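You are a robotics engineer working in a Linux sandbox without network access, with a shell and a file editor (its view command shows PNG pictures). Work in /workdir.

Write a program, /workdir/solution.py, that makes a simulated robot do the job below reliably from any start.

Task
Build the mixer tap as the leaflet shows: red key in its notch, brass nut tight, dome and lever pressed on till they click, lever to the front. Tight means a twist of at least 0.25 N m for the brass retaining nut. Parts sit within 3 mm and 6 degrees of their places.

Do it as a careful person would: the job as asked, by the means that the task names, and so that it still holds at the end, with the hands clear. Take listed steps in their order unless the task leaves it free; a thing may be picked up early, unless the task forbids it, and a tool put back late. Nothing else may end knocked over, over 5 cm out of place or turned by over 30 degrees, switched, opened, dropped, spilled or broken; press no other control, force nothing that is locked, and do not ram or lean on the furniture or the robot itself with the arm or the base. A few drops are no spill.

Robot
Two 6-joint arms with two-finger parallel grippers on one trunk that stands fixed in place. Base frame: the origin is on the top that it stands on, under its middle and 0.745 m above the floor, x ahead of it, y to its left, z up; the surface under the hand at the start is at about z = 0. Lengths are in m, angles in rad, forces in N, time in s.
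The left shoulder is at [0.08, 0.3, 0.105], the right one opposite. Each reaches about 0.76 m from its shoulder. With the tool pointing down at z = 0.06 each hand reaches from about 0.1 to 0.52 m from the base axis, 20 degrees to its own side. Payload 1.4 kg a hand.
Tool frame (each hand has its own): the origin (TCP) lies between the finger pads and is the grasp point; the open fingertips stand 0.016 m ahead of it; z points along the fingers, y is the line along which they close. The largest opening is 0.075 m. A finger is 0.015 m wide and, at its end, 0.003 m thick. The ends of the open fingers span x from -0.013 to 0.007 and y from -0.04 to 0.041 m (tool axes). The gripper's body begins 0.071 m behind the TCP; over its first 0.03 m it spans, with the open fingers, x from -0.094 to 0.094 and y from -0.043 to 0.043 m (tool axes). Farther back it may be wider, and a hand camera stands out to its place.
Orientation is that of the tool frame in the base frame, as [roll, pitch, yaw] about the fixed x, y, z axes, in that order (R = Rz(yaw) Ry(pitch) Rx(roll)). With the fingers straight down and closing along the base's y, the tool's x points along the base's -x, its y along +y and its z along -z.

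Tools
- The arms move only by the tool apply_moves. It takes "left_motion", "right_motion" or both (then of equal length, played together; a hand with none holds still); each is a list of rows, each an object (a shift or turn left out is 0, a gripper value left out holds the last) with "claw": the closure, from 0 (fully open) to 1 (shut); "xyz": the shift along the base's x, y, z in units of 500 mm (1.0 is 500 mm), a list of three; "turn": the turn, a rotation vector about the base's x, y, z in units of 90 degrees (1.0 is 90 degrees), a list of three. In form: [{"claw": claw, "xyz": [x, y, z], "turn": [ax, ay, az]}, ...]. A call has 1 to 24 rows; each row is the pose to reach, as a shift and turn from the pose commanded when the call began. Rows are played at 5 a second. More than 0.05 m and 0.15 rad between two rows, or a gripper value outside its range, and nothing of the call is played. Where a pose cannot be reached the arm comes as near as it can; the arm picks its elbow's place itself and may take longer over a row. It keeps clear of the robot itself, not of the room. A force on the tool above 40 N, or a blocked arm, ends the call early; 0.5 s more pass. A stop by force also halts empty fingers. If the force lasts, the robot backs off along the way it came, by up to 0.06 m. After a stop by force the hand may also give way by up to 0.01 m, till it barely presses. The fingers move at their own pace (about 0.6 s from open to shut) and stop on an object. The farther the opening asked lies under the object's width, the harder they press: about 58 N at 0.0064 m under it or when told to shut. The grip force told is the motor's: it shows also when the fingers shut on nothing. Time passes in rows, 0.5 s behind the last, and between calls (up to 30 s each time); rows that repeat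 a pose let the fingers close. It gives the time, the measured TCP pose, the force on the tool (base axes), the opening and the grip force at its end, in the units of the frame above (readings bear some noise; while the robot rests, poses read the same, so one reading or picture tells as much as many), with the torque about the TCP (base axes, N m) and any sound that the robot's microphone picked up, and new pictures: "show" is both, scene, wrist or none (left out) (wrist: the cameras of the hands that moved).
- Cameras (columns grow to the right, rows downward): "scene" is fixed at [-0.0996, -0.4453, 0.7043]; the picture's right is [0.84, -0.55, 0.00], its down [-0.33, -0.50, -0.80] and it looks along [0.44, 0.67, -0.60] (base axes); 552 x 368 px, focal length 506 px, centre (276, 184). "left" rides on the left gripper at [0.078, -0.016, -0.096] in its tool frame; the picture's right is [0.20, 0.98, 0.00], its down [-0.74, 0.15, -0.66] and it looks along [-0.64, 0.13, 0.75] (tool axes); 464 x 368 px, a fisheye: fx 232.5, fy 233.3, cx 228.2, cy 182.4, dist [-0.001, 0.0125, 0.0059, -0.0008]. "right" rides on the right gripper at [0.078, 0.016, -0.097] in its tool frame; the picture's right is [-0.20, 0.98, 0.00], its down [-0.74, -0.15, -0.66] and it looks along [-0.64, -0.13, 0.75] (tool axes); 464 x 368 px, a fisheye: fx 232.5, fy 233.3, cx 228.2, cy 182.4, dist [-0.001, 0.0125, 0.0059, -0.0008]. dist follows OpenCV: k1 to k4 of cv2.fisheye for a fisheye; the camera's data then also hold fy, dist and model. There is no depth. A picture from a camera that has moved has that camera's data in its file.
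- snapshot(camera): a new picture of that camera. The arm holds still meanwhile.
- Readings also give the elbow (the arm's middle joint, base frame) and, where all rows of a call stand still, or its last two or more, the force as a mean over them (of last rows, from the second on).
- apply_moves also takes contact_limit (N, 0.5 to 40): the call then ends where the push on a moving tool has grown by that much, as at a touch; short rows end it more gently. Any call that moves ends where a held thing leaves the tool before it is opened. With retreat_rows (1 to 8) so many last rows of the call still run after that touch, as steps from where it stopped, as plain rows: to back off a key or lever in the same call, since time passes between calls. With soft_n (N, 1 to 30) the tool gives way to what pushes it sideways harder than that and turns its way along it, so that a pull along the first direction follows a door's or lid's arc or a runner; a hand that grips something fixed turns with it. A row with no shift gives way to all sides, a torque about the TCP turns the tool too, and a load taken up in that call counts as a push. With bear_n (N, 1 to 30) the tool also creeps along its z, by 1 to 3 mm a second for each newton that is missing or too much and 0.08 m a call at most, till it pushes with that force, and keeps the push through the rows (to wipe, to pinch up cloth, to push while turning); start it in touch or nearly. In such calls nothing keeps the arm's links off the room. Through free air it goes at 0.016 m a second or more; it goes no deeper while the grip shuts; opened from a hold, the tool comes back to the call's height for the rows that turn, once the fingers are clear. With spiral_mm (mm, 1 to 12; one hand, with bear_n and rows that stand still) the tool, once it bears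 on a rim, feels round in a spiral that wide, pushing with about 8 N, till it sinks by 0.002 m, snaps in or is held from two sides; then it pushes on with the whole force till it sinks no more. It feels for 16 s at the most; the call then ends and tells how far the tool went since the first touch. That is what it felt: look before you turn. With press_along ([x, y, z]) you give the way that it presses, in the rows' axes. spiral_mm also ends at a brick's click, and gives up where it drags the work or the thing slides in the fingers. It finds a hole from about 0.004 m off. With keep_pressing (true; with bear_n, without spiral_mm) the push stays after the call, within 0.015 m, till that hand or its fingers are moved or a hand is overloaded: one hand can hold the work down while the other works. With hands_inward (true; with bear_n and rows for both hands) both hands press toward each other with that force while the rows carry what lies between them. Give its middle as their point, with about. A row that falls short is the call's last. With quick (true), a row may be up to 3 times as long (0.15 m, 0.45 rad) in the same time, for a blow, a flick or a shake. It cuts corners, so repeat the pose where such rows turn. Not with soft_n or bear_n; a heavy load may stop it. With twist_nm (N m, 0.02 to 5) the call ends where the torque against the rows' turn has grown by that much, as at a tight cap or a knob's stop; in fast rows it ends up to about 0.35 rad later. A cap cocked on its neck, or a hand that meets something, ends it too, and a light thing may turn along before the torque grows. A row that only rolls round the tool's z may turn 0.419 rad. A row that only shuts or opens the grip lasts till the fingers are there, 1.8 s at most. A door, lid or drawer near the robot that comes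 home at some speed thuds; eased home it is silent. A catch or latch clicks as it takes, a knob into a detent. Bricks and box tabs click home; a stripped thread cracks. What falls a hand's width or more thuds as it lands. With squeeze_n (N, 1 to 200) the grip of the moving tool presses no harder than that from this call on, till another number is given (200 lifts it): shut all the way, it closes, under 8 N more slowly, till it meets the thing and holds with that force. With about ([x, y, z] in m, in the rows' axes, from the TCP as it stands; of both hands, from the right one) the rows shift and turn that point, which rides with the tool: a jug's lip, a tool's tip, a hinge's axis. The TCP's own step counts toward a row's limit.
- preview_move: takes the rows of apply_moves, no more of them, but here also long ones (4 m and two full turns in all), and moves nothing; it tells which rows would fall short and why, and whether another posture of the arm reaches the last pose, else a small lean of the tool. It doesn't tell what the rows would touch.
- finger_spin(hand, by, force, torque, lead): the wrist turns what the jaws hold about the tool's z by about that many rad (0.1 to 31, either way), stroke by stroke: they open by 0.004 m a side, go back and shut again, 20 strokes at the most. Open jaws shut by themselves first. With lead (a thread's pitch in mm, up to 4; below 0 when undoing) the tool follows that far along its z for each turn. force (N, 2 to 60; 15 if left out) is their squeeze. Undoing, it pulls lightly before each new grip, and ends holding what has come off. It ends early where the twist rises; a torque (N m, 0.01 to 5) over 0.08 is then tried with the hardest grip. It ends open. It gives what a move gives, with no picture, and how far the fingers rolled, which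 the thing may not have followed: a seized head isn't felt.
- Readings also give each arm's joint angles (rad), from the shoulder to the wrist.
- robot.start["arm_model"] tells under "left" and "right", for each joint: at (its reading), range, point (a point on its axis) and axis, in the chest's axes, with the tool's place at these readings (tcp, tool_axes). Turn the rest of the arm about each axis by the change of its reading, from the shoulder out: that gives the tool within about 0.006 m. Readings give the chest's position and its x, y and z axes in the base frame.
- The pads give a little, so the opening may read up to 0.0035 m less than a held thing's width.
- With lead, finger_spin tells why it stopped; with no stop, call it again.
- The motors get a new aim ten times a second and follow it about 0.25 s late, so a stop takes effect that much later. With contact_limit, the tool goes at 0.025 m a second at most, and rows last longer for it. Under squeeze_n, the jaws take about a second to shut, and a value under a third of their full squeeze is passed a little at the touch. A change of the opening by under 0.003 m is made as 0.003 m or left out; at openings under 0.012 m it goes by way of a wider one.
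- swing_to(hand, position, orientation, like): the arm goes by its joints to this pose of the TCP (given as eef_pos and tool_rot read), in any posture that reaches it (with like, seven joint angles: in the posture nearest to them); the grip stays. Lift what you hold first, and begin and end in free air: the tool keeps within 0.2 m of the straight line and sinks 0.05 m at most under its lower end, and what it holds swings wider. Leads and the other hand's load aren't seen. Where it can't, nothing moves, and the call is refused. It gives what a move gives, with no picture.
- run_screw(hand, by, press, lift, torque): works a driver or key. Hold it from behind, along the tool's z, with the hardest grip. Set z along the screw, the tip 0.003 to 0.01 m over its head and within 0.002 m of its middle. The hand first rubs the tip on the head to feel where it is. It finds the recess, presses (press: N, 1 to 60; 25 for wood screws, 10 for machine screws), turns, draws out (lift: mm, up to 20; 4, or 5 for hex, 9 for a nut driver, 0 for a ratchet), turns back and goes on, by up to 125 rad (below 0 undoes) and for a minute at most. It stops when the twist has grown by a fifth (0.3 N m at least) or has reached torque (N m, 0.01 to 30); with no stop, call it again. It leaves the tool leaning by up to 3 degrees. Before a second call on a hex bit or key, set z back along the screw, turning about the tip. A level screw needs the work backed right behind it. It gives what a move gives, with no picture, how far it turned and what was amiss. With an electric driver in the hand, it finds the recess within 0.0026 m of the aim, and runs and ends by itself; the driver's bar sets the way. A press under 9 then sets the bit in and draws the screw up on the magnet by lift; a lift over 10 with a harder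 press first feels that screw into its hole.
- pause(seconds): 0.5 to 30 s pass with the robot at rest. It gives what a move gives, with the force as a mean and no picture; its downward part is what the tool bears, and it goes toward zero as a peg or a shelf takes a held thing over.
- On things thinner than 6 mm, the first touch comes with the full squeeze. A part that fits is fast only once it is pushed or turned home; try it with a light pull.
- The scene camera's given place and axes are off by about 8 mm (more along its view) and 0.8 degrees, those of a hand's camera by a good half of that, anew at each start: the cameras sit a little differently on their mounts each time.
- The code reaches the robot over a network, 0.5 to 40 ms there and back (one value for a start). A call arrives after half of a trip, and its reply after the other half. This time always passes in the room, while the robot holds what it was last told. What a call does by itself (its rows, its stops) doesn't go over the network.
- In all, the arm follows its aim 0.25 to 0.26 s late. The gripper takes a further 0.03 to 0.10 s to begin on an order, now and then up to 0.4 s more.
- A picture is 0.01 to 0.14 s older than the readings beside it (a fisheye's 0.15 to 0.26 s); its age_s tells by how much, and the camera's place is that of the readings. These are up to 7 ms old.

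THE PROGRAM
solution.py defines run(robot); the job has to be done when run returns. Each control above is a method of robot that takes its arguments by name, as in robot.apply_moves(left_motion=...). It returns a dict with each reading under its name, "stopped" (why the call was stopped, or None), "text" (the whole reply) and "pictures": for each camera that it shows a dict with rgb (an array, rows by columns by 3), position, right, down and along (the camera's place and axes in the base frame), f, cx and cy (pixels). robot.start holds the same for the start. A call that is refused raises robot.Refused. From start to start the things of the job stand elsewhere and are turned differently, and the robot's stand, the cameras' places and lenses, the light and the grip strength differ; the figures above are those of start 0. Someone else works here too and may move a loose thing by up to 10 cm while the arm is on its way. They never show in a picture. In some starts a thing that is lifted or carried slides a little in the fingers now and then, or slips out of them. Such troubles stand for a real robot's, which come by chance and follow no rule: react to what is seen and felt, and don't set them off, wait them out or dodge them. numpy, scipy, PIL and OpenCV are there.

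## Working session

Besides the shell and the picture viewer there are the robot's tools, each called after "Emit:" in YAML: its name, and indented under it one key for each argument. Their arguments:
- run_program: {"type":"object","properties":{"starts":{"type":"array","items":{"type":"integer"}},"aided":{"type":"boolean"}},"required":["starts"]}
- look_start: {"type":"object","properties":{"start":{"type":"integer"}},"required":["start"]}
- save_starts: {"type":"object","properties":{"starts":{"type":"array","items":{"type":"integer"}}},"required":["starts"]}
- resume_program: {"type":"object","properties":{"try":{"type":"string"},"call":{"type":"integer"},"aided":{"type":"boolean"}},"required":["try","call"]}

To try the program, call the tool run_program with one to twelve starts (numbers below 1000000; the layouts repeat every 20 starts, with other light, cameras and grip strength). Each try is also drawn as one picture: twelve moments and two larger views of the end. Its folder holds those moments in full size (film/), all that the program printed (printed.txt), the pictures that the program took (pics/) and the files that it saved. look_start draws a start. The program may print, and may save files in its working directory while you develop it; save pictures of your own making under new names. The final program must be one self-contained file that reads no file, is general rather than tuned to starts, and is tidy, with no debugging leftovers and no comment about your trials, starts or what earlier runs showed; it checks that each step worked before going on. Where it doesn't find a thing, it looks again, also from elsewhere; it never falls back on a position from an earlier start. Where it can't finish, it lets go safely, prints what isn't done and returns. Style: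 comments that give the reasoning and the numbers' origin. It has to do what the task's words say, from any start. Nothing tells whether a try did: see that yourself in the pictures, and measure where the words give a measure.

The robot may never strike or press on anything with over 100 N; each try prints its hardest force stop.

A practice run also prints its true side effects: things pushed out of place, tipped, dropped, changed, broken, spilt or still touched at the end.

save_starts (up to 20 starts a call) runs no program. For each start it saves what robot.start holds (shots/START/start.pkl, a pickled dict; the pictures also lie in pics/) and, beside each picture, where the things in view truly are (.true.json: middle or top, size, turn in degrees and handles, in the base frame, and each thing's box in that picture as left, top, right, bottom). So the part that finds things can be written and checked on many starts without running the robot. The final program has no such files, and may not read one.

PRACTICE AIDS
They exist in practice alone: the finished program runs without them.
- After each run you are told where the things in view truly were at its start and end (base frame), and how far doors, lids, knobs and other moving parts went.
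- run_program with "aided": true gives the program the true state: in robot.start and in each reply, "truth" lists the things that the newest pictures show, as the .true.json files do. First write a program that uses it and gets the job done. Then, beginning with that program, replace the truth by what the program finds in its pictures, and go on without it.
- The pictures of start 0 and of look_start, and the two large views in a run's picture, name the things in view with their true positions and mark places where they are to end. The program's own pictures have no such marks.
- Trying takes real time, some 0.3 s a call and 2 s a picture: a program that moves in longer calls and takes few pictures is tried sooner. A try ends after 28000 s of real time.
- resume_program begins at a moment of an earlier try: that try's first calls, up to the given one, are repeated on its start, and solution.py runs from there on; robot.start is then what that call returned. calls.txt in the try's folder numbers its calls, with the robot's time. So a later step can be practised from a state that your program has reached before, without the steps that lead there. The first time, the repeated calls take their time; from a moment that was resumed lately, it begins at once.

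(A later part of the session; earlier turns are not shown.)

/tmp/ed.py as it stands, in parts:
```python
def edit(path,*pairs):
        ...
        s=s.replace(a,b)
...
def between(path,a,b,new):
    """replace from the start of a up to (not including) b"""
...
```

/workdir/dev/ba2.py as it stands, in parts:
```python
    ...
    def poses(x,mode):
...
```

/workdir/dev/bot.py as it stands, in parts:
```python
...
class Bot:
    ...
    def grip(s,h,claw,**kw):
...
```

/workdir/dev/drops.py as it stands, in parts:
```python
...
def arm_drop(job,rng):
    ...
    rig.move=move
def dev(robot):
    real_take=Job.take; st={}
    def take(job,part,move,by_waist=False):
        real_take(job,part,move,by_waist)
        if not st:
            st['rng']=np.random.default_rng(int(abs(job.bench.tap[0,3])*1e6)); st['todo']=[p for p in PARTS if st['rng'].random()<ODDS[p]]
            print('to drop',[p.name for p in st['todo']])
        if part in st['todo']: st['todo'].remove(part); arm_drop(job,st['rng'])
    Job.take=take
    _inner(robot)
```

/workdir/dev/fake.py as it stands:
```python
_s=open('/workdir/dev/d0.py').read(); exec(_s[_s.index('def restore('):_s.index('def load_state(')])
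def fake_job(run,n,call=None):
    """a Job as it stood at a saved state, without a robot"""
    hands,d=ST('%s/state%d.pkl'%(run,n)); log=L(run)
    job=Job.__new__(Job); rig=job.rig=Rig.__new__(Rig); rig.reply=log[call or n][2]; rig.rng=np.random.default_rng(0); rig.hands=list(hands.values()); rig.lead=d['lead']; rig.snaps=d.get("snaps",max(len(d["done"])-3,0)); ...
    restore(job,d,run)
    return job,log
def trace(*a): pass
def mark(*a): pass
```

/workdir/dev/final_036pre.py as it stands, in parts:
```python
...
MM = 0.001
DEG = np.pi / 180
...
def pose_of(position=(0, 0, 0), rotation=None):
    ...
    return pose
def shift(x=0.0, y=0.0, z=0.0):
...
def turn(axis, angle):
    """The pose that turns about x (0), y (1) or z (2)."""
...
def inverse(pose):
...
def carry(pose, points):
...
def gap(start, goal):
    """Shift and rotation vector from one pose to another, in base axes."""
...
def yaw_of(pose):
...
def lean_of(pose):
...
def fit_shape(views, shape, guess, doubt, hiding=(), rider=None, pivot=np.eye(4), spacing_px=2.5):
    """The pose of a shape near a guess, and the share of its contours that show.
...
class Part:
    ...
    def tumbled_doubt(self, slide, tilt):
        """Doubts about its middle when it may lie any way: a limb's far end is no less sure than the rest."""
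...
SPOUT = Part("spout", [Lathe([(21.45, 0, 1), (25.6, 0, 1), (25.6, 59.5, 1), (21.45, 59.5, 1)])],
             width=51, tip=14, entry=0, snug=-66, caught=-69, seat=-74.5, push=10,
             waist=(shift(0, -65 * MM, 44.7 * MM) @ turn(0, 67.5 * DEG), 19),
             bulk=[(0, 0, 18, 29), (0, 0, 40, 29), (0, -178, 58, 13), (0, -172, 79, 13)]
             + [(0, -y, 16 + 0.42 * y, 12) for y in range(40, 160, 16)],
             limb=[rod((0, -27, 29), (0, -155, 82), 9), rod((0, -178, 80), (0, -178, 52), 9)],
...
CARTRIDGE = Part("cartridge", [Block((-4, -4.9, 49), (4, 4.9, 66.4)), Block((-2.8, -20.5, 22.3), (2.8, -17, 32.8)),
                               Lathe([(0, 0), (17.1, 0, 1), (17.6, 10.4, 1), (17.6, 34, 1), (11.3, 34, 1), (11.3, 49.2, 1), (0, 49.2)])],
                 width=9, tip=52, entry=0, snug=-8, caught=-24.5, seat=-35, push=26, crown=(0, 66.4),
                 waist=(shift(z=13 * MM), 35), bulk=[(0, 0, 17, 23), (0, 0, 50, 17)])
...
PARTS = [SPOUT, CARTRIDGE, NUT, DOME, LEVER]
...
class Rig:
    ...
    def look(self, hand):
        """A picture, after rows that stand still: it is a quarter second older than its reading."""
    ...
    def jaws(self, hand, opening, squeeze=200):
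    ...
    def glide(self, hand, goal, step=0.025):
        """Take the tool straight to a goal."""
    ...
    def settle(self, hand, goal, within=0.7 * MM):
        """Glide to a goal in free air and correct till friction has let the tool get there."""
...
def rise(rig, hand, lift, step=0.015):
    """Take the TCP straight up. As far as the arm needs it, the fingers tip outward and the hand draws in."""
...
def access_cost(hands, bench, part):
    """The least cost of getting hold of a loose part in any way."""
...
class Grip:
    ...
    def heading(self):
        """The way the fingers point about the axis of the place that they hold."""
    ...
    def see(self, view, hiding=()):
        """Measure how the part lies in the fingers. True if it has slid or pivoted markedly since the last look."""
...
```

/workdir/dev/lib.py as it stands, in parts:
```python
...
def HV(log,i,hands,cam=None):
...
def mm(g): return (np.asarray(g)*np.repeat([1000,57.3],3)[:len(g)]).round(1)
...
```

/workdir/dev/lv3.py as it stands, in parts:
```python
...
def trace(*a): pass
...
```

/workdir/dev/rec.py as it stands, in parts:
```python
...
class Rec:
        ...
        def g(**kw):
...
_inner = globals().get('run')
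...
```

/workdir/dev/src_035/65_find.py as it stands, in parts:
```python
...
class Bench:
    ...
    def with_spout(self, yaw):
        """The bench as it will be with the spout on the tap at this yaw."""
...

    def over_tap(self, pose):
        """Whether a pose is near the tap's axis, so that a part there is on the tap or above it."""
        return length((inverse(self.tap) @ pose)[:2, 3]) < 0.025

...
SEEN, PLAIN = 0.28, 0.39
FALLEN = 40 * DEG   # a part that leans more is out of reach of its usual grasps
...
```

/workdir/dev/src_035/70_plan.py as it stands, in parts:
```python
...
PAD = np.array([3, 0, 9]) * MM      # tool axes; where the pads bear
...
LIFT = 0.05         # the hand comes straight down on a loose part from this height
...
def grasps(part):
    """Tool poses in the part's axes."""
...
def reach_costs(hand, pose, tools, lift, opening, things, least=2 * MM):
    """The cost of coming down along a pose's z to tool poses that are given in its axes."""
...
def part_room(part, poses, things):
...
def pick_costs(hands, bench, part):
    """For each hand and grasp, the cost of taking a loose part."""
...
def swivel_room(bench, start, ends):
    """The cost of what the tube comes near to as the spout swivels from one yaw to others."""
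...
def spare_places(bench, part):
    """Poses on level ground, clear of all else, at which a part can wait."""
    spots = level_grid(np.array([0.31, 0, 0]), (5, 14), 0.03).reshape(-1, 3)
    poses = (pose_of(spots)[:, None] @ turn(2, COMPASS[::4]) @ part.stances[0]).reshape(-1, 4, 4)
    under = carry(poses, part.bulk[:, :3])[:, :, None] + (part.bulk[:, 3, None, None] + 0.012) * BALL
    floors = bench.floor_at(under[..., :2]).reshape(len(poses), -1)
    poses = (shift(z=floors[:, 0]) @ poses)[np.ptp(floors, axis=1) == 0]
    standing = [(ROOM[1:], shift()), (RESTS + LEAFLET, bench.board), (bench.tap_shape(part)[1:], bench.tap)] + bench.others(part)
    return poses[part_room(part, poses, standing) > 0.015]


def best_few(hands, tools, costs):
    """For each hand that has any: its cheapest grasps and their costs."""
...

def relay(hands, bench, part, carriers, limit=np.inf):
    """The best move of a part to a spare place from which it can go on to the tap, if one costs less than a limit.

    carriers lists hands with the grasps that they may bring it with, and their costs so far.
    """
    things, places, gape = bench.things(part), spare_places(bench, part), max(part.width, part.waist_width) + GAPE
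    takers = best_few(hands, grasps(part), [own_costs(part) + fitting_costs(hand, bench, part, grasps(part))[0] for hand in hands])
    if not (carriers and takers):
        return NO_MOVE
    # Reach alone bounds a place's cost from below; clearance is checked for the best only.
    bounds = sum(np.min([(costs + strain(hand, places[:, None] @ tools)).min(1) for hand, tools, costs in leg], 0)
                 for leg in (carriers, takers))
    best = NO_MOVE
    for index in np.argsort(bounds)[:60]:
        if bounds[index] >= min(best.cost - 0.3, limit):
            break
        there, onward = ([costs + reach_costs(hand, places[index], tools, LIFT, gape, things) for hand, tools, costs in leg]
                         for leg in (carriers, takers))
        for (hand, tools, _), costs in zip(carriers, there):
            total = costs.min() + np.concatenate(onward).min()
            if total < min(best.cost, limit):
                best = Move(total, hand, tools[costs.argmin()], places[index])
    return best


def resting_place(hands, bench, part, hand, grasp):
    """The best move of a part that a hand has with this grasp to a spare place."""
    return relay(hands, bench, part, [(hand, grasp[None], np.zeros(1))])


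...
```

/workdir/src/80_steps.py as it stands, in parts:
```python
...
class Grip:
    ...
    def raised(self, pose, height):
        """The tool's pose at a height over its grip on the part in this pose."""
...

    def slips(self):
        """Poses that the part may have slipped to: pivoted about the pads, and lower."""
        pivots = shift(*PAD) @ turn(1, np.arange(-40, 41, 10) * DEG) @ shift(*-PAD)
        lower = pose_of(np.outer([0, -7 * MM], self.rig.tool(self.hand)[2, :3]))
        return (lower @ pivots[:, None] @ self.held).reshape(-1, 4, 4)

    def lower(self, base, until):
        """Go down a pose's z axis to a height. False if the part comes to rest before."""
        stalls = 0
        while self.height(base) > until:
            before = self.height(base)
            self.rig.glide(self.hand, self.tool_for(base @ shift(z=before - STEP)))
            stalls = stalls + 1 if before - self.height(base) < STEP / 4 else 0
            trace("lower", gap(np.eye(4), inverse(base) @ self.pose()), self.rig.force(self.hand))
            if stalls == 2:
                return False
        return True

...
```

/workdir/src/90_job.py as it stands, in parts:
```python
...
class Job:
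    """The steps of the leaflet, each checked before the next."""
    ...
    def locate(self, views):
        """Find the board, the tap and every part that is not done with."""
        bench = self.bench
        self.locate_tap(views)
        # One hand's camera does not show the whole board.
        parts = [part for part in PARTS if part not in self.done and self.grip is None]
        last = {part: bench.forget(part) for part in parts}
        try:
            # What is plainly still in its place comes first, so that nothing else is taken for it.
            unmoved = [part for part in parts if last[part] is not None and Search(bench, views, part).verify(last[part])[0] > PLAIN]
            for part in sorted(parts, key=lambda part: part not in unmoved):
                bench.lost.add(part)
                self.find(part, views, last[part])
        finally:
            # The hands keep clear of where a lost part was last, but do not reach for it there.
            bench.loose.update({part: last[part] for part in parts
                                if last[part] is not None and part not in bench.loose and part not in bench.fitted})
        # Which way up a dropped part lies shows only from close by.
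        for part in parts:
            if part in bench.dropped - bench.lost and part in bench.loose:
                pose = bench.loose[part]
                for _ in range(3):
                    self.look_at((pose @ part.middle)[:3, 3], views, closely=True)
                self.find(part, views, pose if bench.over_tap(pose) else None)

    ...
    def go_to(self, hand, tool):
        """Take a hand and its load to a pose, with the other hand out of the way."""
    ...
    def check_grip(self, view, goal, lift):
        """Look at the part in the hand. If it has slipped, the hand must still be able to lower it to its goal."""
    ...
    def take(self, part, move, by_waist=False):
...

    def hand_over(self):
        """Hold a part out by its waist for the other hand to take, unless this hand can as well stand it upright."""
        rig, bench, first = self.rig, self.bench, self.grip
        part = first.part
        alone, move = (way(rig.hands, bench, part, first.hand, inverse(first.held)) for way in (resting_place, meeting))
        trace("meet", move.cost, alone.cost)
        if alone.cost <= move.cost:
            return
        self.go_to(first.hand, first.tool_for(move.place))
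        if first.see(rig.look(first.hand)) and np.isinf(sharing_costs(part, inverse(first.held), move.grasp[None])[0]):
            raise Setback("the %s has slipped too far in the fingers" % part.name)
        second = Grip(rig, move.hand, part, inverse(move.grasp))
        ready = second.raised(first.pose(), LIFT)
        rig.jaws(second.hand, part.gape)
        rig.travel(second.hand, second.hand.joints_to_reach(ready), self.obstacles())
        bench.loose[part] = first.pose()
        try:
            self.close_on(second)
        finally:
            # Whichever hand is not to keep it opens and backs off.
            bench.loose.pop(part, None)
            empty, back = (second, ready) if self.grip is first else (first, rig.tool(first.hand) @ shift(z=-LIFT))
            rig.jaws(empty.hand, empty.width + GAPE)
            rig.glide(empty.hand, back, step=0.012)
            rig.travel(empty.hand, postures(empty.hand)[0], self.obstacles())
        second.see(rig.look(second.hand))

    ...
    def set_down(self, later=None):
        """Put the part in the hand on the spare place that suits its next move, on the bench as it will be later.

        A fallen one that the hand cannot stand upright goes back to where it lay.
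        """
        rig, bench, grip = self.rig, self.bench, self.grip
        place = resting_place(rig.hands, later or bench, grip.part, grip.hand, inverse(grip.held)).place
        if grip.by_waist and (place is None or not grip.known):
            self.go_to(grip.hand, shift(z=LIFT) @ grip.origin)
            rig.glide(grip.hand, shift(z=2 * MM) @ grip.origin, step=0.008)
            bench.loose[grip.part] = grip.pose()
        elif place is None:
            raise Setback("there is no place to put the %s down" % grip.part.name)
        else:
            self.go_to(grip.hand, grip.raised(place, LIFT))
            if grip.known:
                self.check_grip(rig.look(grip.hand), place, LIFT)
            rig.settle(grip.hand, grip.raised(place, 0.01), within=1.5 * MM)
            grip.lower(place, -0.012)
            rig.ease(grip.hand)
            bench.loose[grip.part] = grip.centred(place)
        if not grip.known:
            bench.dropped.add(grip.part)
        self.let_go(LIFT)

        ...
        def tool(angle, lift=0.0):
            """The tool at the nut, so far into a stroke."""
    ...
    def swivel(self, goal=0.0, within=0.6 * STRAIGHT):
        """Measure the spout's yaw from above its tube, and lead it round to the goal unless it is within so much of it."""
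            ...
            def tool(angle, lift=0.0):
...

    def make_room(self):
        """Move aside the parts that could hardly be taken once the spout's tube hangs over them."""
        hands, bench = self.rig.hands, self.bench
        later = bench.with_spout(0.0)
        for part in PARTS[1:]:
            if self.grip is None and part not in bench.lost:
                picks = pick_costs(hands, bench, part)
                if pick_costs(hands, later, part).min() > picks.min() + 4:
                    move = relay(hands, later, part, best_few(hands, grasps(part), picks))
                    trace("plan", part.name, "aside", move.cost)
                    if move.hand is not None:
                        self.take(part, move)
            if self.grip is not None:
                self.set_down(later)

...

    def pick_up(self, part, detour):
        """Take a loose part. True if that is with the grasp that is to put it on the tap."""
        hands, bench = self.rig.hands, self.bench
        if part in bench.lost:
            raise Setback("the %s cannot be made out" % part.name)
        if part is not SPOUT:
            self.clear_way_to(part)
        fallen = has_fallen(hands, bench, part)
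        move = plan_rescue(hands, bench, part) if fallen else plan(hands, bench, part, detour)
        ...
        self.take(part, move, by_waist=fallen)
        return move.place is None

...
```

View /workdir/viz/hem.png

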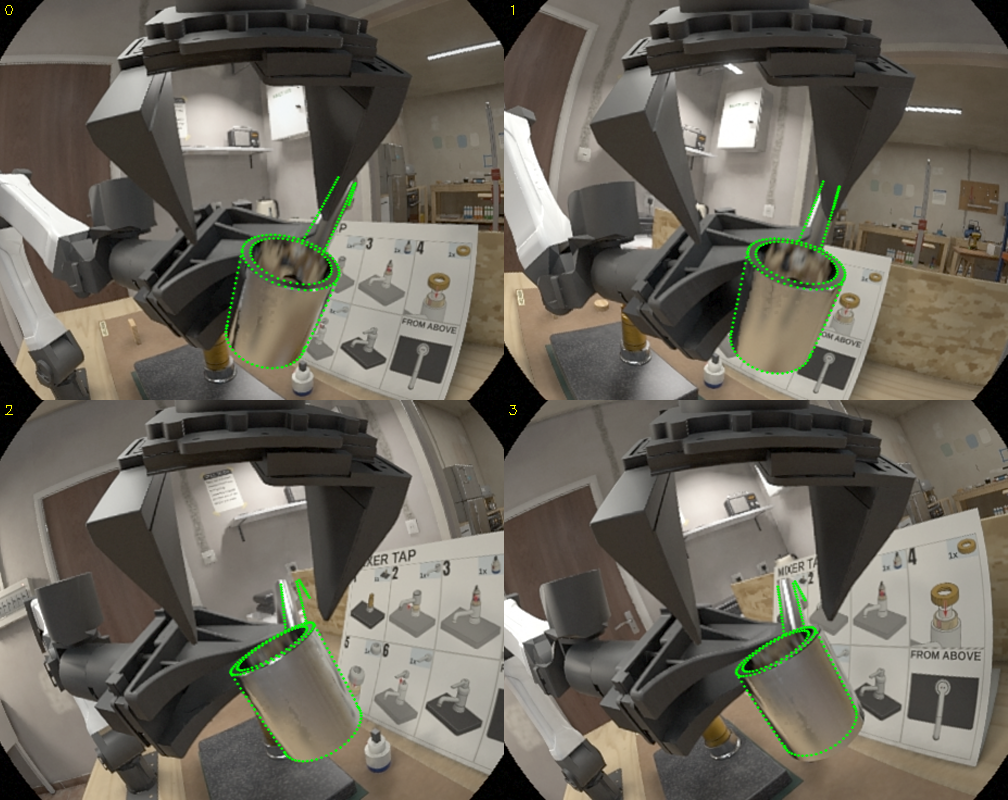

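```bash
cd /workdir && rm -rf dev/src_037 && cp -r src dev/src_037 && cat dev/ed.py && cat > /tmp/e1.py <<'E'
exec(open('/workdir/dev/ed.py').read())
# --- planning
edit('70_plan.py','''    return poses[part_room(part, poses, standing) > 0.015]
''','''    # A part that has been dropped may have to be taken from any side.
    fallen = [(other.shape, pose) for other, pose in bench.loose.items() if other in bench.dropped - {part}]
    return poses[(part_room(part, poses, standing) > 0.015) & (part_room(part, poses, fallen) > 0.07)]
''',
'def relay(hands, bench, part, carriers, limit=np.inf):','def relay(hands, bench, part, carriers, limit=np.inf, lift=LIFT):',
'reach_costs(hand, places[index], tools, LIFT, gape, things)','reach_costs(hand, places[index], tools, lift, gape, things)',
'''def resting_place(hands, bench, part, hand, grasp):''','''def resting_place(hands, bench, part, hand, grasp, lift=LIFT):''',
'''    return relay(hands, bench, part, [(hand, grasp[None], np.zeros(1))])''','''    return relay(hands, bench, part, [(hand, grasp[None], np.zeros(1))], lift=lift)''')
edit('65_find.py','''    def over_tap(self, pose):''','''    def without(self, part):
        """The bench as it would be with a loose part out of the way."""
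        later = copy.copy(self)
        later.loose = {other: pose for other, pose in self.loose.items() if other is not part}
        return later

    def over_tap(self, pose):''')
# --- grip
between('80_steps.py','    def slips(self):','    def lower(self, base, until):','''    def pivoted(self, angles):
        return shift(*PAD) @ turn(1, angles) @ shift(*-PAD) @ self.held

    def slips(self):
        """Poses that the part may have slipped to: pivoted about the pads, and lower."""
        lower = pose_of(np.outer([0, -7 * MM], self.rig.tool(self.hand)[2, :3]))
        return (lower @ self.pivoted(np.arange(-40, 41, 10) * DEG)[:, None]).reshape(-1, 4, 4)

    def see_from_afar(self, view):
        """The part's pose as the other hand's camera shows it, and how far it has rolled about its waist.

        The hand's own camera looks along the spout's tube, and cannot tell that.
        """
        part, axis = self.part, self.pose() @ self.axis
        if not part.limb:
            return self.pose(), 0.0

        def fit(slide, roll):
            guess = axis @ shift(z=slide) @ turn(2, roll) @ inverse(self.axis)
            return fit_shape([view], part.gauge, guess, part.tumbled_doubt(6 * MM, 5 * DEG), pivot=part.middle)

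        stayed = fit(0.0, 0.0)
        rolled = max((fit(slide, roll * DEG) for slide in (-0.01, 0, 0.01) for roll in range(-36, 37, 12)), key=support_of)
        pose = rolled[0] if rolled[1] > max(stayed[1] + 0.08, PLAIN) else stayed[0]
        roll = yaw_of(inverse(axis) @ pose @ self.axis)
        trace("afar", gap(axis, pose @ self.axis), stayed[1], rolled[1], np.degrees(roll))
        self.held = self.held @ self.axis @ turn(2, roll) @ inverse(self.axis)
        return pose, roll

    def ways_down(self):
        """Poses in the hand that the part may have once it stands, and from what height to lower it for each.

        The first is the present one. For the others the floor has to tip it back, more and more, to the usual lean.
        """
        lean = np.arctan2(-self.held[0, 2], -self.held[2, 2])
        yield self.held, LIFT
        for held in self.pivoted(np.linspace(0, 16 * DEG - lean, 1 if self.by_waist else 5)[1:]):
            yield held, LIFT / 2 - carry(self.part.stances[0] @ inverse(held) @ self.held, self.part.skin)[:, 2].min()

''')
# --- job
edit('90_job.py','''    def hand_over(self):''','''    def hand_over(self, replans=2):''',
'''        bench.loose[part] = first.pose()
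        try:''','''        pose, roll = first.see_from_afar(rig.look(second.hand))
        if replans and abs(roll) > 10 * DEG:
            return self.hand_over(replans - 1)
        bench.loose[part] = pose
        try:''',
'''        place = resting_place(rig.hands, later or bench, grip.part, grip.hand, inverse(grip.held)).place
        if grip.by_waist and''','''        for held, lift in grip.ways_down():
            place = resting_place(rig.hands, later or bench, grip.part, grip.hand, inverse(held), lift).place
            if place is not None:
                break
        if grip.by_waist and''',
'''            self.go_to(grip.hand, grip.raised(place, LIFT))
            if grip.known:
                self.check_grip(rig.look(grip.hand), place, LIFT)
            rig.settle(grip.hand, grip.raised(place, 0.01), within=1.5 * MM)
''','''            self.go_to(grip.hand, place @ shift(z=lift) @ inverse(held))
            if held is grip.held:
                if grip.known:
                    self.check_grip(rig.look(grip.hand), place, LIFT)
                rig.settle(grip.hand, grip.raised(place, 0.01), within=1.5 * MM)
            else:
                trace("tip back", gap(grip.held, held), lift)
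                rig.glide(grip.hand, place @ shift(z=0.01) @ inverse(held), step=0.006)
                grip.held, grip.known = held, False
''')
between('90_job.py','    def make_room(self):','    def pick_up(self, part, detour):','''    def move_aside(self, part, later):
        """Take a loose part to a spare place on the bench as it will be later, if a hand can."""
        hands = self.rig.hands
        move = relay(hands, later, part, best_few(hands, grasps(part), pick_costs(hands, self.bench, part)))
        trace("plan", part.name, "aside", move.cost)
        if move.hand is not None:
            self.take(part, move)
            self.set_down(later)

    def make_room(self):
        """Move aside the parts that could hardly be taken once the spout's tube hangs over them."""
        hands, bench = self.rig.hands, self.bench
        later = bench.with_spout(0.0)
        if self.grip is not None:
            self.set_down(later)
        for part in PARTS[1:]:
            if part not in bench.lost and pick_costs(hands, later, part).min() > pick_costs(hands, bench, part).min() + 4:
                self.move_aside(part, later)

    def clear_way_to(self, part):
        """Swivel the spout or move a neighbour aside, if a part that is wanted has got too close to it."""
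        hands, bench = self.rig.hands, self.bench
        if part is not SPOUT:
            now, turns = yaw_of(bench.fitted[SPOUT]), np.array([0, -40, 40, -80, 80]) * DEG
            costs = [access_cost(hands, bench.with_spout(now + angle), part) for angle in turns]
            best = np.argmin(costs + (turns != 0) * (8 + np.abs(turns) + swivel_room(bench, now, now + turns)))
            if best:
                self.swivel(now + turns[best])
        # Moving a neighbour costs its pick, and 12 more for the risk and the time.
        costs = {other: access_cost(hands, bench.without(other), part) + pick_costs(hands, bench, other).min() + 12
                 for other, pose in bench.loose.items() if other not in bench.lost | {part} and lean_of(pose) < FALLEN}
        if costs and min(costs.values()) < access_cost(hands, bench, part):
            self.move_aside(min(costs, key=costs.get), bench)

''')
edit('90_job.py','''        if part is not SPOUT:
            self.clear_way_to(part)
''','''        self.clear_way_to(part)
''','''        bench = self.bench
        for detour in (4, 8, 30, 30, 30):''','''        bench = self.bench
        if self.grip is not None and self.grip.part is not part:
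            self.set_down()
        for detour in (4, 8, 30, 30, 30):''')
E
python3 /tmp/e1.py && ./build.sh full && grep -n "def set_down" -A38 src/90_job.py
```

```text
def edit(path,*pairs):
    p='/workdir/src/'+path; s=open(p).read()
    for a,b in zip(pairs[::2],pairs[1::2]):
        assert s.count(a)==1,(path,s.count(a),a)
        s=s.replace(a,b)
    open(p,'w').write(s)
def between(path,a,b,new):
    """replace from the start of a up to (not including) b"""
    p='/workdir/src/'+path; s=open(p).read()
    assert s.count(a)==1,(path,s.count(a),a)
    i=s.index(a); j=len(s) if b is None else s.index(b,i)
    open(p,'w').write(s[:i]+new+s[j:])
2726 solution.py
248:    def set_down(self, later=None):
249-        """Put the part in the hand on the spare place that suits its next move, on the bench as it will be later.
250-
251-        A fallen one that the hand cannot stand upright goes back to where it lay.
252-        """
253-        rig, bench, grip = self.rig, self.bench, self.grip
254-        for held, lift in grip.ways_down():
255-            place = resting_place(rig.hands, later or bench, grip.part, grip.hand, inverse(held), lift).place
256-            if place is not None:
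257-                break
258-        if grip.by_waist and (place is None or not grip.known):
259-            self.go_to(grip.hand, shift(z=LIFT) @ grip.origin)
260-            rig.glide(grip.hand, shift(z=2 * MM) @ grip.origin, step=0.008)
261-            bench.loose[grip.part] = grip.pose()
262-        elif place is None:
263-            raise Setback("there is no place to put the %s down" % grip.part.name)
264-        else:
265-            self.go_to(grip.hand, place @ shift(z=lift) @ inverse(held))
266-            if held is grip.held:
267-                if grip.known:
268-                    self.check_grip(rig.look(grip.hand), place, LIFT)
269-                rig.settle(grip.hand, grip.raised(place, 0.01), within=1.5 * MM)
270-            else:
271-                trace("tip back", gap(grip.held, held), lift)
272-                rig.glide(grip.hand, place @ shift(z=0.01) @ inverse(held), step=0.006)
273-                grip.held, grip.known = held, False
274-            grip.lower(place, -0.012)
275-            rig.ease(grip.hand)
276-            bench.loose[grip.part] = grip.centred(place)
277-        if not grip.known:
278-            bench.dropped.add(grip.part)
279-        self.let_go(LIFT)
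280-
281-    def put_on(self, yaw):
282-        """Bring the part in the hand over the tap, slide it on and press it."""
283-        rig, bench, grip = self.rig, self.bench, self.grip
284-        part, hand = grip.part, grip.hand
285-
286-        def over(height):
```

```bash
cd /workdir && cat > /tmp/e2.py <<'E'
exec(open('/workdir/dev/ed.py').read())
edit('90_job.py','''        # Moving a neighbour costs its pick, and 12 more for the risk and the time.
        costs = {other: access_cost(hands, bench.without(other), part) + pick_costs(hands, bench, other).min() + 12
                 for other, pose in bench.loose.items() if other not in bench.lost | {part} and lean_of(pose) < FALLEN}
        if costs and min(costs.values()) < access_cost(hands, bench, part):
            self.move_aside(min(costs, key=costs.get), bench)
''','''        # Moving a neighbour is worth it if that saves the cost of its pick, and 12 more for the risk.
        limit = access_cost(hands, bench, part) - 12
        costs = {other: access_cost(hands, bench.without(other), part) + pick_costs(hands, bench, other).min()
                 for other, pose in bench.loose.items() if limit > 0 and other not in bench.lost | {part} and lean_of(pose) < FALLEN}
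        if costs and min(costs.values()) < limit:
            self.move_aside(min(costs, key=costs.get), bench)
''','''        A fallen one that the hand cannot stand upright goes back to where it lay.
''','''        One that has pivoted too far for any place is tipped back on the floor. A
        fallen one that the hand cannot stand upright goes back to where it lay.
''')
E
python3 /tmp/e2.py; cat > dev/pivot.py <<'E'
_s=open('/workdir/dev/drops.py').read(); exec(_s[:_s.index('def dev(')])
class Enough(BaseException): pass
def dev(robot):
    real_take=Job.take; real_book=Job.book; st={}
    def take(job,part,move,by_waist=False):
        real_take(job,part,move,by_waist)
        if not st:
            st['rng']=np.random.default_rng(int(abs(job.bench.tap[0,3])*1e6)); st['todo']=[SPOUT,CARTRIDGE]
        if part in st['todo']:
            st['todo'].remove(part); g=job.grip
            if part is SPOUT and g.heading()>0:
                rise(job.rig,g.hand,0.07); job.rig.jaws(g.hand,0,squeeze=9); job.rig.jaws(g.hand,0); rise(job.rig,g.hand,0.02); trace('PIVOT')
                g.see(job.rig.look(g.hand))
            else: arm_drop(job,st['rng'])
    def book(job,part):
        real_book(job,part)
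        if part is CARTRIDGE: raise Enough()
    Job.take=take; Job.book=book
    try: _inner(robot)
    except Enough: print('cartridge home')
E
./build.sh pivot; cat > dev/tafar.py <<'E'
exec(open('/workdir/dev/lib.py').read()); exec(open('/workdir/dev/fake.py').read())
import os
def trace(*a):
    if a[0]=='afar': print('   ',mm(a[1]),np.round(a[2:],2))
for f in sorted(glob.glob('/workdir/runs/03[256]_*/trace.txt')):
    run=f.split('/')[-2]; lines=[l.split() for l in open(f) if len(l.split())>2]
    for k,w in enumerate(lines):
        if w[1]=='meet' and k+2<len(lines):
            nxt=[x for x in lines[k+1:k+4] if x[1]=='see' and x[2] in('spout','lever')]
            if not nxt or not os.path.exists('/workdir/runs/%s/state%s.pkl'%(run,w[0])): continue
            job,log=fake_job(run,int(w[0])); g=job.grip; H={h.side:h for h in job.rig.hands}
            if g is None or not g.by_waist: continue
            i=int(nxt[0][0]); job.rig.reply=log[i][2]
            if g.hand.side in log[i][2]['pictures']: continue
            print(run,i,' '.join(nxt[0][2:10])); g.see_from_afar(HV(log,i,H))
E
OMP_NUM_THREADS=1 python3 dev/tafar.py
```

```text
2747 solution.pyTraceback (most recent call last):
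  File "/workdir/dev/tafar.py", line 11, in <module>
    job,log=fake_job(run,int(w[0])); g=job.grip; H={h.side:h for h in job.rig.hands}
            ~~~~~~~~^^^^^^^^^^^^^^^
  File "<string>", line 4, in fake_job
  File "<string>", line 7, in L
FileNotFoundError: [Errno 2] No such file or directory: '/workdir/runs/032_start32/log.pkl'
```

```bash
cd /workdir && sed -i "s|if not nxt or not os|if not nxt or not os.path.exists('/workdir/runs/%s/log.pkl'%run) or not os|" dev/tafar.py && OMP_NUM_THREADS=1 python3 dev/tafar.py; df -h /workdir | tail -1
```

```text
032_start38 412 spout [-0.4 2.9 -10.1 -2.7 1.7 -0.9] 0.59
    [-3.3 -0.  -8.4 -2.7 -0.9 -8.7] [0.59 0.59 8.49]
032_start40 117 spout [0.6 0.2 2.5 0.5 -1.3 2.1] 0.55
    [-0.6 -1.8  2.3  0.3  1.7  1.3] [0.55 0.55 0.13]
032_start40 802 lever [-1.9 -4.4 -7.6 -2.9 -0.3 6.5] 0.56
    [-7.9 -2.1 -4.9 -2.4  2.3  1.9] [0.54 0.54 2.74]
035_start49 630 lever [-2.4 2.2 -6.3 2.5 -0.1 1.7] 0.56
    [-0.2  1.5 -5.1 -1.3 -2.8 -0.2] [0.52 0.53 2.12]
036_start36 124 spout [3.6 0.2 8.1 2.7 4.8 1] 0.35
    [-1.2 -1.8 -1.7 20.4  5.5 12.1] [ 0.36  0.54 24.3 ]
036_start36 154 spout [1 0.3 7 0.6 3.1 -0.8] 0.28
    [-1.4 -3.  -2.3 20.3  3.1 12.3] [ 0.31  0.61 23.82]
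036_start36 244 spout [3.6 -4.5 8.7 -0.5 2.1 1.2] 0.23
    [  9.6  -3.8   1.5  -8.5 -20.9   2.7] [  0.38   0.54 -20.33]
036_start36 268 spout [-0.7 -7.7 -3.6 -4.7 -3.9 4] 0.25
    [  7.8   3.   -5.5 -12.6 -17.5   6.9] [  0.47   0.5  -18.54]
036_start41 111 spout [-2.4 -3.1 -2 -6 1.3 -0.1] 0.60
    [-0.3 -0.5  2.  -3.2  3.8 -2.3] [0.6  0.61 2.13]
036_start45 113 spout [1.8 -2.2 0.1 0.9 -0.1 0.7] 0.60
    [ 1.7 -2.2  0.8  0.3 -0.6  1.1] [0.6  0.61 1.  ]
036_start45 1269 lever [3.4 -2.1 -0.2 0 1.8 -1.3] 0.52
    [ 3.5 -2.2 -0.   0.   1.6 -1.5] [ 0.52  0.52 -2.05]
036_start49 122 spout [2.8 -0.8 1.7 -0.5 -1.3 0.6] 0.59
    [ 1.6 -1.   2.2  0.1 -0.8 -0.4] [ 0.59  0.6  -0.29]
/dev/vda        252G   10G   72G  13% /
```

```bash
cd /workdir; tail -5 solution.py
```

```text
        real_book(job,part)
        if part is CARTRIDGE: raise Enough()
    Job.take=take; Job.book=book
    try: _inner(robot)
    except Enough: print('cartridge home')
```

Emit:
run_program:
  starts: [56,43,46,51,55,49,45,47]
  aided: true

```text
start 56: the program ran to its end; ended at 431 s after 251 calls; force stops 0; side effects: none; picture: runs/038_start56/film.png
truly, at the start (base frame, m): granite offcut with the tap body middle [0.285, 0.186, 0.078], turned -90.0 degrees; swivel spout middle [0.281, 0.423, 0.037], turned -8.0 degrees; tap cartridge middle [0.422, 0.081, 0.043], turned 178.0 degrees; brass retaining nut middle [0.385, -0.092, 0.016], turned -23.0 degrees; chrome dome middle [0.274, -0.114, 0.023], turned -90.0 degrees; tap lever middle [0.264, -0.024, 0.025], turned -90.0 degrees; tap kit board middle [0.305, 0.186, 0.032], turned -90.0 degrees; mixer tap leaflet middle [0.583, 0.078, 0.133], turned -87.0 degrees
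truly, at the end (base frame, m): granite offcut with the tap body middle [0.285, 0.186, 0.078], turned -90.0 degrees; swivel spout middle [0.248, 0.187, 0.113], turned -90.0 degrees; tap cartridge middle [0.329, 0.186, 0.143], turned -91.0 degrees; brass retaining nut middle [0.386, -0.092, 0.016], turned -23.0 degrees; chrome dome middle [0.275, -0.114, 0.023], turned -90.0 degrees; tap lever middle [0.264, -0.024, 0.025], turned -90.0 degrees; tap kit board middle [0.305, 0.186, 0.032], turned -90.0 degrees; mixer tap leaflet middle [0.583, 0.078, 0.133], turned -87.0 degrees
Setback: dropped on purpose
cartridge home
real 695 s

start 43: the program ran to its end; ended at 1043 s after 550 calls; force stops 0; side effects: none; picture: runs/038_start43/film.png
truly, at the start (base frame, m): granite offcut with the tap body middle [0.321, 0.135, 0.078], turned -123.0 degrees; swivel spout middle [0.415, 0.47, 0.034], turned -142.0 degrees; tap cartridge middle [0.509, -0.084, 0.043], turned -102.0 degrees; brass retaining nut middle [0.464, -0.181, 0.016], turned -143.0 degrees; chrome dome middle [0.337, -0.211, 0.023], turned -113.0 degrees; tap lever middle [0.344, -0.1, 0.025], turned -90.0 degrees; tap kit board middle [0.385, 0.11, 0.032], turned -90.0 degrees; mixer tap leaflet middle [0.643, 0.11, 0.133], turned -90.0 degrees
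truly, at the end (base frame, m): granite offcut with the tap body middle [0.322, 0.135, 0.078], turned -123.0 degrees; swivel spout middle [0.293, 0.158, 0.113], turned -126.0 degrees; tap cartridge middle [0.358, 0.111, 0.143], turned -123.0 degrees; brass retaining nut middle [0.464, -0.181, 0.016], turned -143.0 degrees; chrome dome middle [0.337, -0.211, 0.023], turned -113.0 degrees; tap lever middle [0.344, -0.1, 0.025], turned -90.0 degrees; tap kit board middle [0.385, 0.11, 0.032], turned -90.0 degrees; mixer tap leaflet middle [0.643, 0.11, 0.133], turned -90.0 degrees
Setback: the spout has slipped in the fingers
Setback: the spout has slipped too far in the fingers
Setback: the left hand is up against something
Setback: stopped in row 1 (left hand): the held thing left the tool
Setback: dropped on purpose
cartridge home
real 1311 s

start 46: the program ran to its end; ended at 691 s after 387 calls; force stops 0; side effects: none; picture: runs/038_start46/film.png
truly, at the start (base frame, m): granite offcut with the tap body middle [0.341, 0.111, 0.078], turned -45.0 degrees; swivel spout middle [0.329, 0.413, 0.037], turned -169.0 degrees; tap cartridge middle [0.43, -0.085, 0.043], turned 102.0 degrees; brass retaining nut middle [0.443, -0.18, 0.016], turned -24.0 degrees; chrome dome middle [0.336, -0.198, 0.023], turned -91.0 degrees; tap lever middle [0.326, -0.108, 0.025], turned -91.0 degrees; tap kit board middle [0.369, 0.102, 0.032], turned -91.0 degrees; mixer tap leaflet middle [0.647, 0.077, 0.133], turned -90.0 degrees
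truly, at the end (base frame, m): granite offcut with the tap body middle [0.342, 0.111, 0.078], turned -45.0 degrees; swivel spout middle [0.316, 0.085, 0.113], turned -45.0 degrees; tap cartridge middle [0.373, 0.141, 0.143], turned -45.0 degrees; brass retaining nut middle [0.443, -0.18, 0.016], turned -24.0 degrees; chrome dome middle [0.336, -0.198, 0.023], turned -91.0 degrees; tap lever middle [0.326, -0.108, 0.025], turned -91.0 degrees; tap kit board middle [0.369, 0.102, 0.032], turned -91.0 degrees; mixer tap leaflet middle [0.647, 0.077, 0.133], turned -90.0 degrees
Setback: the spout does not sit as it should
Setback: dropped on purpose
cartridge home
real 888 s

start 51: the program ran to its end; ended at 449 s after 267 calls; force stops 0; side effects: none; picture: runs/038_start51/film.png
truly, at the start (base frame, m): granite offcut with the tap body middle [0.36, 0.171, 0.078], turned -90.0 degrees; swivel spout middle [0.371, 0.429, 0.037], turned 27.0 degrees; tap cartridge middle [0.495, 0.051, 0.043], turned 54.0 degrees; brass retaining nut middle [0.447, -0.13, 0.016], turned -90.0 degrees; chrome dome middle [0.347, -0.129, 0.023], turned -90.0 degrees; tap lever middle [0.337, -0.039, 0.025], turned -90.0 degrees; tap kit board middle [0.38, 0.171, 0.032], turned -90.0 degrees; mixer tap leaflet middle [0.65, 0.158, 0.133], turned -89.0 degrees
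truly, at the end (base frame, m): granite offcut with the tap body middle [0.36, 0.171, 0.078], turned -90.0 degrees; swivel spout middle [0.323, 0.172, 0.113], turned -91.0 degrees; tap cartridge middle [0.403, 0.171, 0.143], turned -91.0 degrees; brass retaining nut middle [0.448, -0.13, 0.016], turned -90.0 degrees; chrome dome middle [0.348, -0.129, 0.023], turned -90.0 degrees; tap lever middle [0.337, -0.039, 0.025], turned -90.0 degrees; tap kit board middle [0.38, 0.171, 0.032], turned -90.0 degrees; mixer tap leaflet middle [0.65, 0.158, 0.133], turned -89.0 degrees
Setback: dropped on purpose
cartridge home
real 712 s

start 55: the program ran to its end; ended at 588 s after 335 calls; force stops 0; side effects: none; picture: runs/038_start55/film.png
truly, at the start (base frame, m): granite offcut with the tap body middle [0.335, 0.138, 0.078], turned -167.0 degrees; swivel spout middle [0.31, 0.375, 0.038], turned -22.0 degrees; tap cartridge middle [0.39, -0.02, 0.043], turned -100.0 degrees; brass retaining nut middle [0.398, -0.16, 0.016], turned -12.0 degrees; chrome dome middle [0.305, -0.14, 0.023], turned -90.0 degrees; tap lever middle [0.294, -0.05, 0.025], turned -90.0 degrees; tap kit board middle [0.335, 0.16, 0.032], turned -90.0 degrees; mixer tap leaflet middle [0.595, 0.116, 0.133], turned -90.0 degrees
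truly, at the end (base frame, m): granite offcut with the tap body middle [0.335, 0.138, 0.078], turned -167.0 degrees; swivel spout middle [0.327, 0.173, 0.113], turned -167.0 degrees; tap cartridge middle [0.344, 0.096, 0.143], turned -166.0 degrees; brass retaining nut middle [0.398, -0.16, 0.016], turned -12.0 degrees; chrome dome middle [0.305, -0.14, 0.023], turned -90.0 degrees; tap lever middle [0.294, -0.05, 0.025], turned -90.0 degrees; tap kit board middle [0.335, 0.16, 0.032], turned -90.0 degrees; mixer tap leaflet middle [0.595, 0.116, 0.133], turned -90.0 degrees
Setback: dropped on purpose
cartridge home
real 811 s

start 49: the program ran to its end; ended at 1089 s after 523 calls; force stops 0; side effects: none; picture: runs/038_start49/film.png
truly, at the start (base frame, m): granite offcut with the tap body middle [0.277, 0.183, 0.078], turned 106.0 degrees; swivel spout middle [0.376, 0.501, 0.037], turned -170.0 degrees; tap cartridge middle [0.442, 0.015, 0.043], turned 70.0 degrees; brass retaining nut middle [0.411, -0.069, 0.016], turned 135.0 degrees; chrome dome middle [0.305, -0.09, 0.023], turned -90.0 degrees; tap lever middle [0.287, -0.017, 0.025], turned -80.0 degrees; tap kit board middle [0.335, 0.21, 0.032], turned -90.0 degrees; mixer tap leaflet middle [0.595, 0.17, 0.133], turned -90.0 degrees
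truly, at the end (base frame, m): granite offcut with the tap body middle [0.277, 0.183, 0.078], turned 107.0 degrees; swivel spout middle [0.312, 0.195, 0.113], turned 108.0 degrees; tap cartridge middle [0.236, 0.17, 0.143], turned 106.0 degrees; brass retaining nut middle [0.411, -0.069, 0.016], turned 135.0 degrees; chrome dome middle [0.305, -0.09, 0.023], turned -90.0 degrees; tap lever middle [0.287, -0.017, 0.025], turned -80.0 degrees; tap kit board middle [0.335, 0.21, 0.032], turned -90.0 degrees; mixer tap leaflet middle [0.595, 0.17, 0.133], turned -90.0 degrees
Setback: dropped on purpose
Setback: the tap is not where it was
Setback: dropped on purpose
cartridge home
real 1288 s

start 45: the program ran to its end; ended at 1078 s after 567 calls; force stops 0; side effects: none; picture: runs/038_start45/film.png
truly, at the start (base frame, m): granite offcut with the tap body middle [0.323, 0.041, 0.078], turned -2.0 degrees; swivel spout middle [0.455, 0.331, 0.036], turned 79.0 degrees; tap cartridge middle [0.448, -0.11, 0.043], turned -119.0 degrees; brass retaining nut middle [0.455, -0.24, 0.016], turned -90.0 degrees; chrome dome middle [0.349, -0.222, 0.023], turned -25.0 degrees; tap lever middle [0.344, -0.15, 0.025], turned -90.0 degrees; tap kit board middle [0.385, 0.06, 0.032], turned -90.0 degrees; mixer tap leaflet middle [0.643, 0.06, 0.133], turned -90.0 degrees
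truly, at the end (base frame, m): granite offcut with the tap body middle [0.323, 0.041, 0.078], turned -2.0 degrees; swivel spout middle [0.322, 0.004, 0.113], turned -2.0 degrees; tap cartridge middle [0.325, 0.084, 0.143], turned -2.0 degrees; brass retaining nut middle [0.455, -0.24, 0.016], turned -90.0 degrees; chrome dome middle [0.349, -0.222, 0.023], turned -25.0 degrees; tap lever middle [0.344, -0.15, 0.025], turned -90.0 degrees; tap kit board middle [0.385, 0.06, 0.032], turned -90.0 degrees; mixer tap leaflet middle [0.643, 0.06, 0.133], turned -90.0 degrees
Setback: stopped in row 7 (left hand): the held thing left the tool
Setback: the spout has slipped in the fingers
Setback: stopped in row 13 (right hand): the held thing left the tool
Setback: the spout has slipped too far in the fingers
Setback: dropped on purpose
cartridge home
real 1303 s

start 47: the program ran to its end; ended at 1164 s after 578 calls; force stops 0; side effects: tap spout was dropped, not set down; tap cartridge was dropped, not set down; picture: runs/038_start47/film.png
truly, at the start (base frame, m): granite offcut with the tap body middle [0.369, 0.087, 0.078], turned 8.0 degrees; swivel spout middle [0.369, 0.49, 0.037], turned 94.0 degrees; tap cartridge middle [0.433, -0.043, 0.043], turned -88.0 degrees; brass retaining nut middle [0.445, -0.112, 0.016], turned 36.0 degrees; chrome dome middle [0.338, -0.137, 0.023], turned -88.0 degrees; tap lever middle [0.324, -0.047, 0.025], turned -88.0 degrees; tap kit board middle [0.357, 0.164, 0.032], turned -88.0 degrees; mixer tap leaflet middle [0.644, 0.157, 0.133], turned -89.0 degrees
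truly, at the end (base frame, m): granite offcut with the tap body middle [0.369, 0.087, 0.078], turned 8.0 degrees; swivel spout middle [0.373, 0.051, 0.113], turned 7.0 degrees; tap cartridge middle [0.363, 0.13, 0.143], turned 8.0 degrees; brass retaining nut middle [0.445, -0.112, 0.016], turned 36.0 degrees; chrome dome middle [0.338, -0.137, 0.023], turned -88.0 degrees; tap lever middle [0.156, -0.041, 0.016], turned -4.0 degrees; tap kit board middle [0.357, 0.164, 0.032], turned -88.0 degrees; mixer tap leaflet middle [0.645, 0.157, 0.133], turned -89.0 degrees
Setback: dropped on purpose
Setback: the cartridge is not where it was
Setback: the cartridge is not where it was
Setback: the cartridge has slipped in the fingers
Setback: dropped on purpose
cartridge home
real 1363 s
```

```bash
cd /workdir; for s in 56 43 46 51 55 45 47; do echo "== $s"; grep -E "setback|PIVOT|DROP|plan |meet|afar|tip back|!!|held" runs/038_start$s/trace.txt | grep -v "^[0-9]* held \[[-0-9. ]*\] 0.[4-9].*XX" | cut -c1-130 | awk '{ if ($2=="held") { s=$0; gsub(/[\[\]]/,"",s); split(s,a," "); if (a[7]>6||a[7]<-6||a[9]<0.35) print } else print }'; done
```

```text
== 56
32 plan spout left 1.07 20.00 True False
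46 held [2.5 0.2 -1.5 -0.9 -10.9 0.3] 0.40 T([0.27, 0.411, 0.064], -10.0, 25, -0.023)
50 PIVOT 
51 held [-1.1 0.4 0.8 1.1 -32 4.8] 0.48 T([0.269, 0.428, 0.114], -24.0, 55, -0.002)
131 plan cartridge left 2.86 28.00 True False
146 !!  thud 
146 DROP cartridge 9 13
146 setback dropped on purpose
193 plan cartridge left 3.80 24.00 True False
== 43
32 plan spout left 2.76 24.00 True False
46 PIVOT 
47 held [-2.2 -0 1.1 -0.3 -34.7 2] 0.51 T([0.41, 0.464, 0.111], -129.0, 54, -0.004)
58 plan spout left 1.07 24.00 True False
69 held [-0.3 0.1 -0.5 0.6 -15.5 -1] 0.40 T([0.145, 0.091, 0.048], -171.0, 28, -0.043)
71 held [0.3 0.1 0.5 0.4 -9.4 -1.8] 0.26 T([0.15, 0.082, 0.068], -171.0, 26, -0.021)
71 setback the spout has slipped in the fingers
144 plan spout left 1.73 20.00 True False
162 setback the spout has slipped too far in the fingers
183 setback the left hand is up against something
202 held [0.4 0.1 -0.2 1.4 13.1 0.9] 0.42 T([0.162, 0.029, 0.096], 179.0, 6, 0.044)
216 !!   ["m can't take that pose from this posture; short by 0.0 m and 0.07 rad)"]
217 plan spout left 2.14 20.00 True False
231 !! stopped in row 1 (left hand): the held thing left the tool; the commanded pose is now the   
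231 setback stopped in row 1 (left hand): the held thing left the tool
275 plan spout left 3.08 24.00 True False
344 plan cartridge right 8.07 44.00 True False
364 !!  thud 
364 DROP cartridge 4 8
364 setback dropped on purpose
407 plan cartridge left 8.47 125.00 True True
424 meet 3.57 inf
504 plan cartridge left 3.20 28.00 True False
== 46
35 plan spout left 4.79 20.00 True False
53 PIVOT 
54 held [0.9 1.1 3.3 -2.5 -49.7 5.5] 0.43 T([0.338, 0.406, 0.112], -148.0, 68, -0.001)
56 held [-2.7 -0.6 -0.3 -0.1 -9.7 1.5] 0.60 T([0.324, 0.097, 0.191], -46.0, 15, 0.123)
102 setback the spout does not sit as it should
139 plan cartridge right 2.88 16.00 False False
151 !!  thud 
151 DROP cartridge 3 7
151 setback dropped on purpose
194 plan cartridge right 5.65 105.00 True True
206 meet 3.56 inf
279 plan cartridge left 1.81 12.00 False False
302 plan cartridge left 0.89 24.00 True False
== 51
32 plan spout left 2.08 20.00 True False
50 PIVOT 
51 held [-3.6 -0.1 2.3 -0.7 -43.1 1.2] 0.63 T([0.361, 0.435, 0.114], 12.0, 58, -0.002)
128 plan cartridge right 8.76 40.00 False False
142 DROP cartridge 5 9
142 setback dropped on purpose
187 plan cartridge left 2.64 16.00 False False
211 plan cartridge left 1.27 28.00 True False
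== 55
32 plan spout left 1.77 20.00 True False
50 PIVOT 
51 held [-4.8 0.1 1.3 0.2 -49.2 -0.6] 0.61 T([0.304, 0.385, 0.114], -5.0, 62, -0.003)
133 plan cartridge left 3.82 32.00 True False
149 DROP cartridge 6 10
149 setback dropped on purpose
192 plan cartridge right 6.09 75.00 True True
205 meet 4.41 inf
280 plan cartridge left 3.46 36.00 True False
== 45
32 plan spout left 1.12 24.00 True False
45 !! stopped in row 7 (left hand): the held thing left the tool; the commanded pose is now the  thud 
45 setback stopped in row 7 (left hand): the held thing left the tool
90 plan spout left 4.99 99.31 True True
105 meet 4.19 inf
107 held [0.8 0.3 -0.1 3.6 -5.4 -0.5] 0.34 T([0.316, -0.017, 0.264], 104.0, 27, 0.174)
110 afar [0.6 0.5 -0.2 -9.9 -0.8 -6.6] 0.57 0.61 -11.27
110 meet 5.59 inf
116 afar [2.8 -3.5 -0.1 -0.7 1 -3] 0.58 0.59 -1.74
190 plan spout right 3.29 32.00 True False
203 held [-0.3 0 -1 -0.9 4.4 0.2] 0.20 T([0.246, -0.445, 0.029], -65.0, 17, -0.047)
203 setback the spout has slipped in the fingers
206 !! stopped in row 13 (right hand): the held thing left the tool; the commanded pose is now th  
206 setback stopped in row 13 (right hand): the held thing left the tool
250 plan spout right 5.71 32.00 True False
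265 held [0.6 -0 -0.3 0.1 -7 1] 0.57 T([0.325, -0.003, 0.201], 0.0, 7, 0.144)
265 setback the spout has slipped too far in the fingers
292 plan spout left 1.65 24.00 True False
368 !!   ["m can't take that pose from this posture; short by 0.0 m and 0.07 rad)"]
370 plan cartridge right 3.34 20.00 False False
386 !!  thud 
386 DROP cartridge 3 7
386 setback dropped on purpose
430 plan cartridge right 8.12 115.00 True True
445 meet 3.19 inf
517 plan cartridge left 2.01 32.00 True False
== 47
35 plan lever aside 3.93
58 plan spout left 0.90 20.00 True False
71 !!  thud 
71 DROP spout 9 13
71 setback dropped on purpose
114 plan spout left 1.31 24.00 True False
181 plan cartridge right 4.30 16.00 False False
185 setback the cartridge is not where it was
218 plan cartridge right 6.76 16.00 False False
221 setback the cartridge is not where it was
254 plan cartridge right 9.09 16.00 False False
275 held [-1.3 -0 -0.7 0 0.3 -0] 0.22 T([0.429, -0.044, 0.091], -89.0, 1, 0.057)
275 setback the cartridge has slipped in the fingers
352 plan cartridge left 1.83 28.00 True False
366 DROP cartridge 4 8
366 setback dropped on purpose
411 plan cartridge right 4.13 95.00 True True
424 meet 3.42 inf
501 plan cartridge left 3.68 12.00 False False
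523 plan cartridge left 2.78 28.00 True False
```

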